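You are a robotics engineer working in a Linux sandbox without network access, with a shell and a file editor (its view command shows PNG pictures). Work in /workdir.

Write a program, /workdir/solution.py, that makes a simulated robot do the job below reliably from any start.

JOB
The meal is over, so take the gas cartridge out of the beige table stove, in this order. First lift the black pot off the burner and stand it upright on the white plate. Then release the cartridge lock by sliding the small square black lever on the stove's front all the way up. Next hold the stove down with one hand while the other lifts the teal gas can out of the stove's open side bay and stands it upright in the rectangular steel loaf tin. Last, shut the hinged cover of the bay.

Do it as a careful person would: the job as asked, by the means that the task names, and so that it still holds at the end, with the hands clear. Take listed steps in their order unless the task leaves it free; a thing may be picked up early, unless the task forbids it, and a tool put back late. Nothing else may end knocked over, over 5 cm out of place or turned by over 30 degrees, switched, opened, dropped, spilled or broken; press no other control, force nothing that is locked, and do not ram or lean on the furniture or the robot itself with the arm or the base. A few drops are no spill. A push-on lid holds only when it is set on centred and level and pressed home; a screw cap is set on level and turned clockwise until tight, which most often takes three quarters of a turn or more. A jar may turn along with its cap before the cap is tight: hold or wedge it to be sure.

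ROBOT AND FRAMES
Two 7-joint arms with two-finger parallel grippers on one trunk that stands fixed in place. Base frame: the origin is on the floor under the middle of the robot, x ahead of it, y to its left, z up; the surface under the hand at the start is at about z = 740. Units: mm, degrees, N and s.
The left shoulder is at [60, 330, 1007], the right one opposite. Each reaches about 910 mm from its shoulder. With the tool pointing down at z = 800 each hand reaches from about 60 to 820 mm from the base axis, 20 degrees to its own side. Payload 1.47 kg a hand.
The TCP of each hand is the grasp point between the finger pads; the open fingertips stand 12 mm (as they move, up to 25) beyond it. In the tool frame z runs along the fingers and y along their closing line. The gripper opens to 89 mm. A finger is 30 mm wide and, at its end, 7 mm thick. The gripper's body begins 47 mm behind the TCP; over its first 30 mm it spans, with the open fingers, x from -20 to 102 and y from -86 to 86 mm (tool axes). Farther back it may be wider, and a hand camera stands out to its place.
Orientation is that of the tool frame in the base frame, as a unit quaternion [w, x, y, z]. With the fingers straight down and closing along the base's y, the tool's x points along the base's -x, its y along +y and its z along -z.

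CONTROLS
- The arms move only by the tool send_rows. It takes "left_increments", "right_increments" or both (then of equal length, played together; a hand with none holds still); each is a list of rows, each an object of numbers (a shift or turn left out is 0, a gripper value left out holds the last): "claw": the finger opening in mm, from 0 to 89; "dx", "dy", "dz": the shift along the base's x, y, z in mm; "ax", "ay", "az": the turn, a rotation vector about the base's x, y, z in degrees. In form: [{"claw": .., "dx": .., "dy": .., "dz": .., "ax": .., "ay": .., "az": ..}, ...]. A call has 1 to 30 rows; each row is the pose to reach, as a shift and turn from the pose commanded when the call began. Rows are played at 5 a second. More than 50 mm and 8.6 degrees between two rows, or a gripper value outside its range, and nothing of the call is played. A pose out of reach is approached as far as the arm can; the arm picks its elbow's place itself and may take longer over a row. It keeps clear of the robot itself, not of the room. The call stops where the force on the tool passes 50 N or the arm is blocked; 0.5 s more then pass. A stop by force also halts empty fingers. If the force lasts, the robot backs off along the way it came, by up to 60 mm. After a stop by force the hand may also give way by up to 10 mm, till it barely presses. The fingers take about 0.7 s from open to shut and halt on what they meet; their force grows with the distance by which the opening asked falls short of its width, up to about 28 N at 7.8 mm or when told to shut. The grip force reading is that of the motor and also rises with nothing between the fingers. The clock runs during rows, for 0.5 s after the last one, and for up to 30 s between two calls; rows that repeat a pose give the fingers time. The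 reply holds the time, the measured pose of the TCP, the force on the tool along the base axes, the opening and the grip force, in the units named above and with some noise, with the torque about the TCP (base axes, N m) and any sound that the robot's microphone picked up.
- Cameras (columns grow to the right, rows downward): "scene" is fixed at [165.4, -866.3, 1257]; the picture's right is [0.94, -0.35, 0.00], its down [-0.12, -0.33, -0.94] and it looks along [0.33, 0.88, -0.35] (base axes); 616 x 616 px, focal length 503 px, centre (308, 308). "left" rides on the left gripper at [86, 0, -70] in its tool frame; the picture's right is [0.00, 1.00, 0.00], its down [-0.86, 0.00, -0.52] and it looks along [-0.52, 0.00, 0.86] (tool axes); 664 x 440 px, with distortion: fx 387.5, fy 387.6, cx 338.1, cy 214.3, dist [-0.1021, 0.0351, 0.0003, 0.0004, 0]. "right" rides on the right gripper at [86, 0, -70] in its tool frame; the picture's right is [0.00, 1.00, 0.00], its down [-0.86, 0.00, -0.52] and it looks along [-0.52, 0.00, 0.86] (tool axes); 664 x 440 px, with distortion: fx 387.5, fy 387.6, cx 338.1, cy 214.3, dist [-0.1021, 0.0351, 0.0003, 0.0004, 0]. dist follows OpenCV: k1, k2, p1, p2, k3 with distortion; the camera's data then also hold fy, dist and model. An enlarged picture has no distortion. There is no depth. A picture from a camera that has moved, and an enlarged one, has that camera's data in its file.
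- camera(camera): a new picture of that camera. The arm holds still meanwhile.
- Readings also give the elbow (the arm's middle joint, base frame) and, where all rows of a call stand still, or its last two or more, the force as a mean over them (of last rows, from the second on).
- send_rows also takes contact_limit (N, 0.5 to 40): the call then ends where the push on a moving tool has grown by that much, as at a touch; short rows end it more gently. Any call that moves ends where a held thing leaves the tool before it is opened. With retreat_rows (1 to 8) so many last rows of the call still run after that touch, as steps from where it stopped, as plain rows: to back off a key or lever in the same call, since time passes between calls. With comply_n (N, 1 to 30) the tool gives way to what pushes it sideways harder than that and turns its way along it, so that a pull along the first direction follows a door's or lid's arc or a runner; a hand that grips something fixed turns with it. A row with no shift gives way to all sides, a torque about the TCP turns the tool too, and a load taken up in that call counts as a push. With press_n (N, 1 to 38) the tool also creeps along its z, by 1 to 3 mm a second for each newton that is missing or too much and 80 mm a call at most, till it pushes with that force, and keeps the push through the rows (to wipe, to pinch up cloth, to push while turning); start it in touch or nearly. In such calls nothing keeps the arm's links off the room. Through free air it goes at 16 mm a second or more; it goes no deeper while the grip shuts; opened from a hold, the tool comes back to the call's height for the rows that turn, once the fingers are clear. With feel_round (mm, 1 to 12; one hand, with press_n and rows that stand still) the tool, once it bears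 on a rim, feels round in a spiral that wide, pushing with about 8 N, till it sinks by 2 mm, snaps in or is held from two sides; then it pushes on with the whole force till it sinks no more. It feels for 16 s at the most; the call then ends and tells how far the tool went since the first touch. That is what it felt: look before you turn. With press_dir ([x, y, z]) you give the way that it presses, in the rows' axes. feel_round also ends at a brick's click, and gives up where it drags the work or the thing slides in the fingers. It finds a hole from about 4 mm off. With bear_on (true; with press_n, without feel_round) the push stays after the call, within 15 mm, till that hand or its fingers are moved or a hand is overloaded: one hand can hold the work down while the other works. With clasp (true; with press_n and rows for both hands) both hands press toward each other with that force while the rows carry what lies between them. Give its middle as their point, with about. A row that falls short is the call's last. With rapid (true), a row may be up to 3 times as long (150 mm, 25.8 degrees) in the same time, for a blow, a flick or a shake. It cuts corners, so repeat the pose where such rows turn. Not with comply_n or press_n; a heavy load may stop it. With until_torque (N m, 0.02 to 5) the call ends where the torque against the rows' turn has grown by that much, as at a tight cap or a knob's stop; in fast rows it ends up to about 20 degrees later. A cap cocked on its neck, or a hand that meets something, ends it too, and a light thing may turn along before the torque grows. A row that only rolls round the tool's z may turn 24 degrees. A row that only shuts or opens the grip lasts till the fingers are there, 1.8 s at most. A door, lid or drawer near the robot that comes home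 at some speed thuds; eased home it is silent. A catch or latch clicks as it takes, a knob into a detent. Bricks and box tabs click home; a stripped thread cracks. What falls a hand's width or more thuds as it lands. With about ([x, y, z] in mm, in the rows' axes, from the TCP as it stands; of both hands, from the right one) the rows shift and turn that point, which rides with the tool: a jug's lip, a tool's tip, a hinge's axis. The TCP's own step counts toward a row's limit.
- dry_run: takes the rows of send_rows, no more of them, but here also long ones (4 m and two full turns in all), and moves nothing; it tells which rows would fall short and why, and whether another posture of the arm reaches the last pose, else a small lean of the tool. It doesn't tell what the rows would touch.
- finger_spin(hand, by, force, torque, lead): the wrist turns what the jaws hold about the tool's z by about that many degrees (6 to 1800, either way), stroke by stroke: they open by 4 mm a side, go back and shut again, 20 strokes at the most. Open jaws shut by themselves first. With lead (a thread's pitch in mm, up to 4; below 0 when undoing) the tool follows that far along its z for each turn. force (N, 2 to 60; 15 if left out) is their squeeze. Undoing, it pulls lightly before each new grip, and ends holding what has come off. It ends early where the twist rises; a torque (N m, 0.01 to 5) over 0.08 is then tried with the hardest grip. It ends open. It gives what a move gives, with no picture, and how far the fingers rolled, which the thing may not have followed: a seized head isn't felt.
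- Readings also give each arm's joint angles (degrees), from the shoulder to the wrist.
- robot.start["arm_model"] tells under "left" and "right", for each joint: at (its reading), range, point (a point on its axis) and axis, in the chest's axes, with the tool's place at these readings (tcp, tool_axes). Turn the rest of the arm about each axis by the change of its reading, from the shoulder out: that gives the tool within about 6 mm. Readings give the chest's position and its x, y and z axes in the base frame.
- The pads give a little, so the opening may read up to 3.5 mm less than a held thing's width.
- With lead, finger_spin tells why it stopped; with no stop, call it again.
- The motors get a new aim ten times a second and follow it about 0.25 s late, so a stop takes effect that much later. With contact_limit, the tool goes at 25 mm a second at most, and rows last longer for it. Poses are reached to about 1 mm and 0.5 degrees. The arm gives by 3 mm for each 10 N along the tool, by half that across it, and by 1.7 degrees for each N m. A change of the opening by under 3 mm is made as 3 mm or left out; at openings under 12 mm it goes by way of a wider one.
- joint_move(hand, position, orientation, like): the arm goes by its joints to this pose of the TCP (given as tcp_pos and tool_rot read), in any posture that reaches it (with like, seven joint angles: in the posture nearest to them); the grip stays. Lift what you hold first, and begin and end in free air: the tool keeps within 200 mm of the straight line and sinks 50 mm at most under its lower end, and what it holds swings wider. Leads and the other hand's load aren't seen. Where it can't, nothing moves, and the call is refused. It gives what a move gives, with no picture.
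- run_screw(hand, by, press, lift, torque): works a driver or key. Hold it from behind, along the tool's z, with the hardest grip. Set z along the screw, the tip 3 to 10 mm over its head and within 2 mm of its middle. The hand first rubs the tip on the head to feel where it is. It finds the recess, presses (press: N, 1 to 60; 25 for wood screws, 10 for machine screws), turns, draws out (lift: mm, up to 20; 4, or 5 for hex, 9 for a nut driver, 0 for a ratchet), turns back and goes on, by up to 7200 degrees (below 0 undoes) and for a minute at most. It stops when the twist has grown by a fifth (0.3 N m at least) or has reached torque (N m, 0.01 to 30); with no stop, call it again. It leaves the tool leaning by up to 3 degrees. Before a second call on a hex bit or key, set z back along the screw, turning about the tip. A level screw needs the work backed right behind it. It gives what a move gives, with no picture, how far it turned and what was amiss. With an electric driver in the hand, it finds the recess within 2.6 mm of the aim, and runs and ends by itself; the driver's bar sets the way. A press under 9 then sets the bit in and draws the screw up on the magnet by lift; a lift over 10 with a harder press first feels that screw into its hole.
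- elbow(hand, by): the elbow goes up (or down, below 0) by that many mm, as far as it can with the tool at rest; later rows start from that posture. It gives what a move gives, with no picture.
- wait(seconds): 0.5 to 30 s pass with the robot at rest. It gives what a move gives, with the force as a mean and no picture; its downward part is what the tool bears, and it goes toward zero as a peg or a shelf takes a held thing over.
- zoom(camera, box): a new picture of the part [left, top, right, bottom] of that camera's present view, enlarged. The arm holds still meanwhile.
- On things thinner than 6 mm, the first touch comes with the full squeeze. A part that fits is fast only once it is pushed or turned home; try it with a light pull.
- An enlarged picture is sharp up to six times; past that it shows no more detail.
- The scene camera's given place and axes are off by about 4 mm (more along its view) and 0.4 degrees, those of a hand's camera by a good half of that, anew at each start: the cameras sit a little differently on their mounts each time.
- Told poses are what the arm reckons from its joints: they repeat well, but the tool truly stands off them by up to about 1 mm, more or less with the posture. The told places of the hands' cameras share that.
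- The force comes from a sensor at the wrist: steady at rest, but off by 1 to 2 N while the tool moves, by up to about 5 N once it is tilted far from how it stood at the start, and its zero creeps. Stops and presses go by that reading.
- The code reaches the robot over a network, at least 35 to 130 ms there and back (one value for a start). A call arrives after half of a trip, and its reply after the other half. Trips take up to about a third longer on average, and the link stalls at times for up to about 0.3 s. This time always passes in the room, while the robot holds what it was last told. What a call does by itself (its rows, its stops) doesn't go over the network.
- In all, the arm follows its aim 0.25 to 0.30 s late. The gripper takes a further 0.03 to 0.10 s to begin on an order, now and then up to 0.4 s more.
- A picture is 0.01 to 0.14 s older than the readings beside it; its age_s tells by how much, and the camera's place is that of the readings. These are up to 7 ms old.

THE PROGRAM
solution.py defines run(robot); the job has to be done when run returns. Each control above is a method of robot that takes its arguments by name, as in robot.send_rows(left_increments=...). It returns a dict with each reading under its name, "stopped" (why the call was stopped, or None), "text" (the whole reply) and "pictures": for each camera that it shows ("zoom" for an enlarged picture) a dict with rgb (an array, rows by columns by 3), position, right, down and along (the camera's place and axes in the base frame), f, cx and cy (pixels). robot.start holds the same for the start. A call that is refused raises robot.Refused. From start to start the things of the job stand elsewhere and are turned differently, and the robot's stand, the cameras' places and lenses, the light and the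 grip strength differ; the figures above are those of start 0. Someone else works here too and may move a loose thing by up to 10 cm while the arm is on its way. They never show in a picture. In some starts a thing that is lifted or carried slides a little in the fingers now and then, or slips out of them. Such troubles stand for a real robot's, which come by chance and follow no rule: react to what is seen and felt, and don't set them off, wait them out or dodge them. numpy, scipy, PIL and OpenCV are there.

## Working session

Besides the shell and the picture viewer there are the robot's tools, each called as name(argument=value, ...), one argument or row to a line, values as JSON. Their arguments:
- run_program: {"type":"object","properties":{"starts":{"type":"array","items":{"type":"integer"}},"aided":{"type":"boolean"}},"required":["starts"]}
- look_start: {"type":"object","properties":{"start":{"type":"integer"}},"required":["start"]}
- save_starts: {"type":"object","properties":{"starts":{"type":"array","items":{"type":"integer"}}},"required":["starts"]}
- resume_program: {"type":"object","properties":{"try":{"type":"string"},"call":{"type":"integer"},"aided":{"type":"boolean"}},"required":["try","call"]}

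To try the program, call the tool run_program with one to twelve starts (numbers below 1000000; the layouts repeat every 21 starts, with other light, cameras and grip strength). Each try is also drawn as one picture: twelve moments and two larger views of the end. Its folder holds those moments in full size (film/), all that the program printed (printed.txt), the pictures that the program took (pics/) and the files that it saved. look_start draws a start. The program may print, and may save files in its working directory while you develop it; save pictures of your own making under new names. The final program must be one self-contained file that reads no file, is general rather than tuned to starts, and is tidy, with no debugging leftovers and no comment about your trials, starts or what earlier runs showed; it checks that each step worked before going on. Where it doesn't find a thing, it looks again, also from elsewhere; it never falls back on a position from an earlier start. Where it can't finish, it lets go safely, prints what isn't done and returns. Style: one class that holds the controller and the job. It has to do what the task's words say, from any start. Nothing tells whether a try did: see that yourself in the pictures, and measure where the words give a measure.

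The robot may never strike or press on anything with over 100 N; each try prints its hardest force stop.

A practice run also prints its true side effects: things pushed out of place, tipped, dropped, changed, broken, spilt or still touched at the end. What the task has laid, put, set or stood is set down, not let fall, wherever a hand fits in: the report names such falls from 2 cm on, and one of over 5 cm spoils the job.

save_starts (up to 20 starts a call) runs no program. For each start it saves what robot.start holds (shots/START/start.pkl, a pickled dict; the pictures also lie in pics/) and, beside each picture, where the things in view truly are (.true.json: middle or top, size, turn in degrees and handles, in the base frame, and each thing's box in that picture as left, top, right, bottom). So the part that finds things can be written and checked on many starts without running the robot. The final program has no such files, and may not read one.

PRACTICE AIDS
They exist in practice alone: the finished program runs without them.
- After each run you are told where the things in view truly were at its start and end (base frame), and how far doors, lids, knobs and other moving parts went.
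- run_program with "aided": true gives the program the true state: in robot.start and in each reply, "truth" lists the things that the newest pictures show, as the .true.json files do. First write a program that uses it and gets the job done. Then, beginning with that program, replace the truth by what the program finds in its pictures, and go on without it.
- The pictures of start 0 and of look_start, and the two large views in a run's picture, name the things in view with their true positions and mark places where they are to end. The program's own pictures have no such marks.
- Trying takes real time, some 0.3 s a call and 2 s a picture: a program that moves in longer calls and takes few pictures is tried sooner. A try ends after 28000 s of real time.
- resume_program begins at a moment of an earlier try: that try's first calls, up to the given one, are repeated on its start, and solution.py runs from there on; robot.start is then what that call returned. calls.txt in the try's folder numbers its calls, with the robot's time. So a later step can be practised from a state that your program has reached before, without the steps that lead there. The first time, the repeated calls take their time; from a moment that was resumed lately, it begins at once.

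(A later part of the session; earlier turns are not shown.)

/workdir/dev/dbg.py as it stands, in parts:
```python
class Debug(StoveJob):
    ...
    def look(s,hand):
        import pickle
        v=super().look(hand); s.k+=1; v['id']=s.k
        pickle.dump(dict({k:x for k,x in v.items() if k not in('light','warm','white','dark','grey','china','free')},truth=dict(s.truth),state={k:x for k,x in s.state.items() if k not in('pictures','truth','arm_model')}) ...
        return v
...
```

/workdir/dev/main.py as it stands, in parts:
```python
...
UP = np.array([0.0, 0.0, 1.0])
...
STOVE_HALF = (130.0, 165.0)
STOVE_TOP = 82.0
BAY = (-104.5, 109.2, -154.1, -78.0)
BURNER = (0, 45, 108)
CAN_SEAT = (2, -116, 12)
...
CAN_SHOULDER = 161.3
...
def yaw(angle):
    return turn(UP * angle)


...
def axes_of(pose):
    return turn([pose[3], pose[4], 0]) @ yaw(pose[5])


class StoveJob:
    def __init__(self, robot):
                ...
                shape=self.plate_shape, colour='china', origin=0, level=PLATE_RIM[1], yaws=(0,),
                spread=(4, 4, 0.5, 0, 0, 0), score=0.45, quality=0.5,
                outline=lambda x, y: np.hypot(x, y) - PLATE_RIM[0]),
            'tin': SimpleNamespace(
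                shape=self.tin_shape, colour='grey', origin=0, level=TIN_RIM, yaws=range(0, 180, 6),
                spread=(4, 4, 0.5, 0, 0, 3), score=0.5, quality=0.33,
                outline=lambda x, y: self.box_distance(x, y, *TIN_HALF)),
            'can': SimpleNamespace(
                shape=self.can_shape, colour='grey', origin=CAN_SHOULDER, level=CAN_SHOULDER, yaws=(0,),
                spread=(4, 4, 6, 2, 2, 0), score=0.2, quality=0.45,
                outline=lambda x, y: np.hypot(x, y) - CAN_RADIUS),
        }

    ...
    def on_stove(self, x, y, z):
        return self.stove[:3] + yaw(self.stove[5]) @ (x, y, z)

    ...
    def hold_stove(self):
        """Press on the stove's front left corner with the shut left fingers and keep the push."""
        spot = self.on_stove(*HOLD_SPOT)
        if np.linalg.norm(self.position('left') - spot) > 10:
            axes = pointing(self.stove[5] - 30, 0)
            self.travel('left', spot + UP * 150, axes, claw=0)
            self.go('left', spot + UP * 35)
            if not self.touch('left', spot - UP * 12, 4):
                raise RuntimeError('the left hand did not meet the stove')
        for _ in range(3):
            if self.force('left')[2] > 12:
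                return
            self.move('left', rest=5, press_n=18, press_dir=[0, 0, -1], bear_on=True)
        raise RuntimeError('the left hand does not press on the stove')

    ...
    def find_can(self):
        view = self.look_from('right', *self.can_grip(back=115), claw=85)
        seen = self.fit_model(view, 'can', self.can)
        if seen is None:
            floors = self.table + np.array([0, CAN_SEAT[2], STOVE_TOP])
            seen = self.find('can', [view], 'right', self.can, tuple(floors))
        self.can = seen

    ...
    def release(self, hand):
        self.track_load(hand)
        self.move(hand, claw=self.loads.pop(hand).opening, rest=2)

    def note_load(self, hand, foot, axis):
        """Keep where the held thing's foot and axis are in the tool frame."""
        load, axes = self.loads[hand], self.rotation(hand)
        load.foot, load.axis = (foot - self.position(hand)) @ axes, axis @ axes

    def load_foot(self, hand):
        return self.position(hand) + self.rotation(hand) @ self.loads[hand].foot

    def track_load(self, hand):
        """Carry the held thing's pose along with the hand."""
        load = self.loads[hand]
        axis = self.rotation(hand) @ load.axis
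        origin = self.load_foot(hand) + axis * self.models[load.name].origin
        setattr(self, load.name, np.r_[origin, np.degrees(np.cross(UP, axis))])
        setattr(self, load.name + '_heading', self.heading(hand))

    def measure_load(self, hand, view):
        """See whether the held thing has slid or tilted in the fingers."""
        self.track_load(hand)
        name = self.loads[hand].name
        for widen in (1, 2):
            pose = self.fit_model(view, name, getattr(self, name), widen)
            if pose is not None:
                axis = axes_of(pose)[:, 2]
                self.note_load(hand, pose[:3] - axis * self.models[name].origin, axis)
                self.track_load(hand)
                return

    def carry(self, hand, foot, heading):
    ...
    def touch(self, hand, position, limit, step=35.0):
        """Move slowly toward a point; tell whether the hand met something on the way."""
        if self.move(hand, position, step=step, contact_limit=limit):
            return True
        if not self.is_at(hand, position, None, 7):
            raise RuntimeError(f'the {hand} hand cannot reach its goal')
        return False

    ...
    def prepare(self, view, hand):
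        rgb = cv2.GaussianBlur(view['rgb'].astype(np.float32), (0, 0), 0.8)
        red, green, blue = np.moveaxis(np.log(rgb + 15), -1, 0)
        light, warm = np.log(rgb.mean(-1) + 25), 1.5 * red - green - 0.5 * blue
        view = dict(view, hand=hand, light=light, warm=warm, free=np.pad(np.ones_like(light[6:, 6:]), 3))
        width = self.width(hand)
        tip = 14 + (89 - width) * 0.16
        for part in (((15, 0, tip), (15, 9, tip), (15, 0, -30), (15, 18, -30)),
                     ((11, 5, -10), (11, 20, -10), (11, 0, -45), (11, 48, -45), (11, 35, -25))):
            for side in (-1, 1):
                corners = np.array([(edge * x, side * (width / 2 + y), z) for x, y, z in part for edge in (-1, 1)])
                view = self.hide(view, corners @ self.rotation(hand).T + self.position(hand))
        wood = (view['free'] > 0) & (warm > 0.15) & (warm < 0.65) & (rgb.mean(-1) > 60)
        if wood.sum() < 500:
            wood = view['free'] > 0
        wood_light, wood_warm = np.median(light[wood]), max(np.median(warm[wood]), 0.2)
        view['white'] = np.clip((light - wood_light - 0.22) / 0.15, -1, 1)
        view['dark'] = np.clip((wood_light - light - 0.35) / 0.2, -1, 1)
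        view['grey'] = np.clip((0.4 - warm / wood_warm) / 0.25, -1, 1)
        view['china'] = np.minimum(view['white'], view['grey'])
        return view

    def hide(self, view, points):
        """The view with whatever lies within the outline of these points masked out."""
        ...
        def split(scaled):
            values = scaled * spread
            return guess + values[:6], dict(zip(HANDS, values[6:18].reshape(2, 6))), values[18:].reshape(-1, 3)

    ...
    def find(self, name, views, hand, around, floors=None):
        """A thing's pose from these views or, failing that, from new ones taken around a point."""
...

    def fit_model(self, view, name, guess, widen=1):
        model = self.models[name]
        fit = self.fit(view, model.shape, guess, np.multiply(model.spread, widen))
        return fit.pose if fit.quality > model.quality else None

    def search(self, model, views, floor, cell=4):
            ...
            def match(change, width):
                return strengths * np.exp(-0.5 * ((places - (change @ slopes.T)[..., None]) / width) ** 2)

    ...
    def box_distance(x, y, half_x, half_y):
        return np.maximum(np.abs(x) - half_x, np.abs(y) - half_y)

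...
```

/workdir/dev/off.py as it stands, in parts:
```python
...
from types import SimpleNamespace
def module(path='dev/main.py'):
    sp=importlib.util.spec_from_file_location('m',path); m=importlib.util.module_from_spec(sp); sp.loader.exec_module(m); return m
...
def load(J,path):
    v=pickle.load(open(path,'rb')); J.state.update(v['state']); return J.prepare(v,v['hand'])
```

```bash
cd /workdir && python3 - <<'E'
import re,glob,numpy as np
T=[];F=[]
for p in glob.glob('runs/01[0356]_*/log.txt'):
    for l in open(p):
        m=re.match(r'\s+fit v\S+ can \[.*\] moved ([\d.]+) q ([\d.]+) ERR \[(.*?)\] tilt (\S+)',l)
        if m:
            e=np.array(m[3].split(),float); (T if np.linalg.norm(e)<10 else F).append((float(m[2]),p[5:17],l.strip()[:110]))
print(len(T),np.percentile([t[0] for t in T],[0,1,2,5,10,50])); 
for t in sorted(T)[:8]: print(t)
print(len(F),np.percentile([t[0] for t in F],[50,90,99,100]))
for t in sorted(F)[-12:]: print(t)
E
```

```text
262 [0.63   0.64   0.6422 0.6505 0.661  0.74  ]
(0.63, '013_start110', 'fit v22 can [ 400.5 -118.   914.     0.    -0.1   -0. ] moved 0.3 q 0.63 ERR [-0.4  0.   0.7] tilt 0')
(0.63, '015_start106', 'fit v20 can [401.1 -16.9 912.3  -0.2  -0.1   0. ] moved 0.3 q 0.63 ERR [-0.8 -1.2 -1. ] tilt 0')
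(0.64, '013_start107', 'fit v21 can [644.1  48.6 993.    0.    0.2   0. ] moved 0.6 q 0.64 ERR [-0.2 -0.4 -1.3] tilt 0')
(0.64, '013_start109', 'fit v18 can [399.  -26.7 914.4  -0.   -0.1   0. ] moved 0.3 q 0.64 ERR [0.1 0.3 1.1] tilt 0')
(0.64, '013_start110', 'fit v18 can [ 401.3 -117.3  914.     0.    -0.1    0. ] moved 0.3 q 0.64 ERR [-0.6 -0.3  0.7] tilt 0')
(0.64, '016_start110', 'fit v19 can [ 401.  -117.7  913.7   -0.    -0.1    0. ] moved 0.4 q 0.64 ERR [-0.8 -0.7  0.4] tilt 0')
(0.65, '010_start11/', 'fit v20 can [ 431.1  -74.1 1091.     0.1   -0.4    0. ] moved 0.4 q 0.65 ERR [ 0.6  0.1 -0.3] tilt 0')
(0.65, '010_start11/', 'fit v21 can [615.4  52.5 992.2   0.1   0.    0. ] moved 0.5 q 0.65 ERR [ 0.4 -0.4 -1.1] tilt 0')
1368 [0.28   0.38   0.4733 0.96  ]
(0.49, '016_start102', 'fit v31 can [539.8 -81.6 898.5  -0.   -1.6   0. ] moved 2.6 q 0.49 ERR [ 23.6  14.4 -60.8] tilt 27')
(0.49, '016_start108', 'fit v36 can [ 758.8 -160.6  908.6   -1.     0.7    0. ] moved 7.9 q 0.49 ERR [-53.    3.2  30.3] tilt 66')
(0.49, '016_start108', 'fit v36 can [ 760.2 -159.4  903.5    0.2    0.5    0. ] moved 6.3 q 0.49 ERR [-51.5   5.8  25.2] tilt 66')
(0.5, '016_start108', 'fit v28 can [ 761.6 -161.   909.    -1.3    1.7    0. ] moved 8.4 q 0.50 ERR [-51.4   2.5  30.7] tilt 66')
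(0.5, '016_start108', 'fit v32 can [ 758.9 -161.   909.2   -1.5    1.1    0. ] moved 7.3 q 0.50 ERR [-53.4   2.2  30.9] tilt 66')
(0.51, '016_start104', 'fit v32 can [ 729.1 -309.9  989.9    0.2    0.4    0. ] moved 6.5 q 0.51 ERR [ -22.5 -109.7  120.6] tilt 71')
(0.51, '016_start106', 'fit v28 can [ 593.4 -140.4  910.3    0.1    1.2    0. ] moved 2.7 q 0.51 ERR [  3.9 -45.2  71. ] tilt 90')
(0.52, '016_start102', 'fit v31 can [542.2 -82.9 908.    0.1   0.4   0. ] moved 4.0 q 0.52 ERR [ 23.8  13.1 -51.3] tilt 27')
(0.59, '016_start102', 'fit v37 can [ 652.9 -160.6  910.5    0.2    0.7    0. ] moved 3.6 q 0.59 ERR [117.1 -64.4 -48.8] tilt 27')
(0.86, '016_start109', 'fit v36 can [445.1 188.6 986.   -0.2  -0.    0. ] moved 3.4 q 0.86 ERR [ 79.1 242.4  26.7] tilt 27')
(0.96, '016_start102', 'fit v44 can [529.9 145.8 980.9  -0.2  -0.5   0. ] moved 2.8 q 0.96 ERR [-35.5 233.6  67.6] tilt 0')
(0.96, '016_start107', 'fit v30 can [475.4 221.1 984.9   0.   -0.3   0. ] moved 2.5 q 0.96 ERR [-231.3  349.1  112.6] tilt 112')
```

```bash
cd /workdir && python3 - <<'E'
import re,glob,numpy as np
for name,thr in(('pot',.42),('can',.6)):
  n=0
  for p in sorted(glob.glob('runs/01[0135]_*/log.txt')):
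    last=''
    for l in open(p):
        m=re.match(r'\s+fit v\S+ %s \[.*\] moved ([\d.]+) q ([\d.]+)'%name,l)
        if m:
            n+=1
            if float(m[2])<thr and 'find' not in last: print(p[5:17],last,l.strip()[:100])
        elif re.match(r'\s*\d+ +[\d.]+ ',l): last=l.split()[2]
  print(name,n)
E
```

```text
015_start101 j:move_pot>pot_on_plate>look_at_plate>travel fit v15 pot [744.2  74.5 756.6  -9.9   4.9   0. ] moved 1.0 q 0.40 ERR [-0.5 -0.8  0.9] tilt 12
pot 197
can 297
```

```bash
cd /workdir && cp dev/main.py dev/main_016.py && python3 - <<'E'
p='dev/main.py'; s=open(p).read()
def rep(a,b):
    global s
    assert s.count(a)==1,(s.count(a),a); s=s.replace(a,b)
rep("if not self.touch('left', spot - UP * 12, 4):","if not self.touch('left', spot - UP * 12, 4, step=2):")
rep("""                shape=self.can_shape, colour='grey', origin=CAN_SHOULDER, level=CAN_SHOULDER, yaws=(0,),
                spread=(4, 4, 6, 2, 2, 0), score=0.2, quality=0.45,""","""                shape=self.can_shape, colour='dome', origin=CAN_SHOULDER, level=CAN_SHOULDER, yaws=(0,),
                spread=(4, 4, 6, 2, 2, 0), score=0.2, quality=0.55,""")
rep("""        view['china'] = np.minimum(view['white'], view['grey'])
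""","""        view['china'] = np.minimum(view['white'], view['grey'])
        teal = np.clip((-warm - 0.35) / 0.2, 0, 1)
        view['dome'] = view['grey'] - 7 * teal
""")
rep("""        seen = self.fit_model(view, 'can', self.can)
        if seen is None:
            floors = self.table + np.array([0, CAN_SEAT[2], STOVE_TOP])
            seen = self.find('can', [view], 'right', self.can, tuple(floors))
""","""        seen = self.fit_model(view, 'can', self.can, (1, 2, 4))
        if seen is None:
            seen = self.find('can', [view], 'right', self.can, (self.table, self.on_stove(*CAN_SEAT)[2]))
""")
rep("""    def fit_model(self, view, name, guess, widen=1):
        model = self.models[name]
        fit = self.fit(view, model.shape, guess, np.multiply(model.spread, widen))
        return fit.pose if fit.quality > model.quality else None
""","""    def fit_model(self, view, name, guess, widenings=(1,)):
        \"\"\"A thing's pose near the guess, or None; each further widening lets it stray that many times as far.\"\"\"
        model = self.models[name]
        for widening in widenings:
            fit = self.fit(view, model.shape, guess, np.multiply(model.spread, widening))
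            if fit.quality > model.quality:
                return fit.pose
        return None
""")
rep("""        for widen in (1, 2):
            pose = self.fit_model(view, name, getattr(self, name), widen)
            if pose is not None:
                axis = axes_of(pose)[:, 2]
                self.note_load(hand, pose[:3] - axis * self.models[name].origin, axis)
                self.track_load(hand)
                return
""","""        pose = self.fit_model(view, name, getattr(self, name), (1, 2, 4))
        if pose is None:
            raise RuntimeError(f'the {name} is not seen in the fingers')
        axis = axes_of(pose)[:, 2]
        self.note_load(hand, pose[:3] - axis * self.models[name].origin, axis)
        self.track_load(hand)

    def lose_load(self, hand):
        \"\"\"Expect a thing that has slipped out to stand on whatever lies beneath it.\"\"\"
        foot, name = self.load_foot(hand), self.loads.pop(hand).name
        x, y, _ = (foot - self.stove[:3]) @ yaw(self.stove[5])
        floor = 0 if self.box_distance(x, y, *STOVE_HALF) > 0 else CAN_SEAT[2] if y < BAY[3] else BURNER[2]
        setattr(self, name, np.r_[foot[:2], self.table + floor + self.models[name].origin, 0, 0, 0])
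""")
rep("""                self.track_load(hand)
                del self.loads[hand]
                raise RuntimeError(f'the {load.name} slipped""","""                self.track_load(hand)
                self.lose_load(hand)
                raise RuntimeError(f'the {load.name} slipped""")
open(p,'w').write(s)
p='dev/dbg.py'; s=open(p).read()
s=s.replace("'china','free'","'china','dome','free'"); open(p,'w').write(s)
E
cat dev/main.py dev/dbg.py > solution.py; python3 -c "import solution"; cat dev/slide.py
```

```text
import sys,re,glob,numpy as np
for d in sorted(sum([glob.glob(a) for a in sys.argv[1:]],[]),key=lambda d:int(d.split('start')[1])):
    L=open(d+'/log.txt').read().split('\n'); out=[]; hold=None
    for l in L:
        if '>grasp' in l: hold='pot' if 'pot' in l else 'can'; out.append('| '+hold)
        if '>release' in l: hold=None
        m=re.match(r'\s+fit v\S+ (\w+) \[(.*)\] moved ([\d.]+) q ([\d.]+)',l)
        if m and m[1]==hold:
            p=np.array(m[2].split(),float); out.append('%s(%.0f°)'%(m[3],np.hypot(*p[3:5])))
        if 'lower>touch' in l: out.append('z=%s'%re.search(r'\[\S+ \S+ (\S+)\]',l)[1])
    print(d.split('/')[-1],*out)
```

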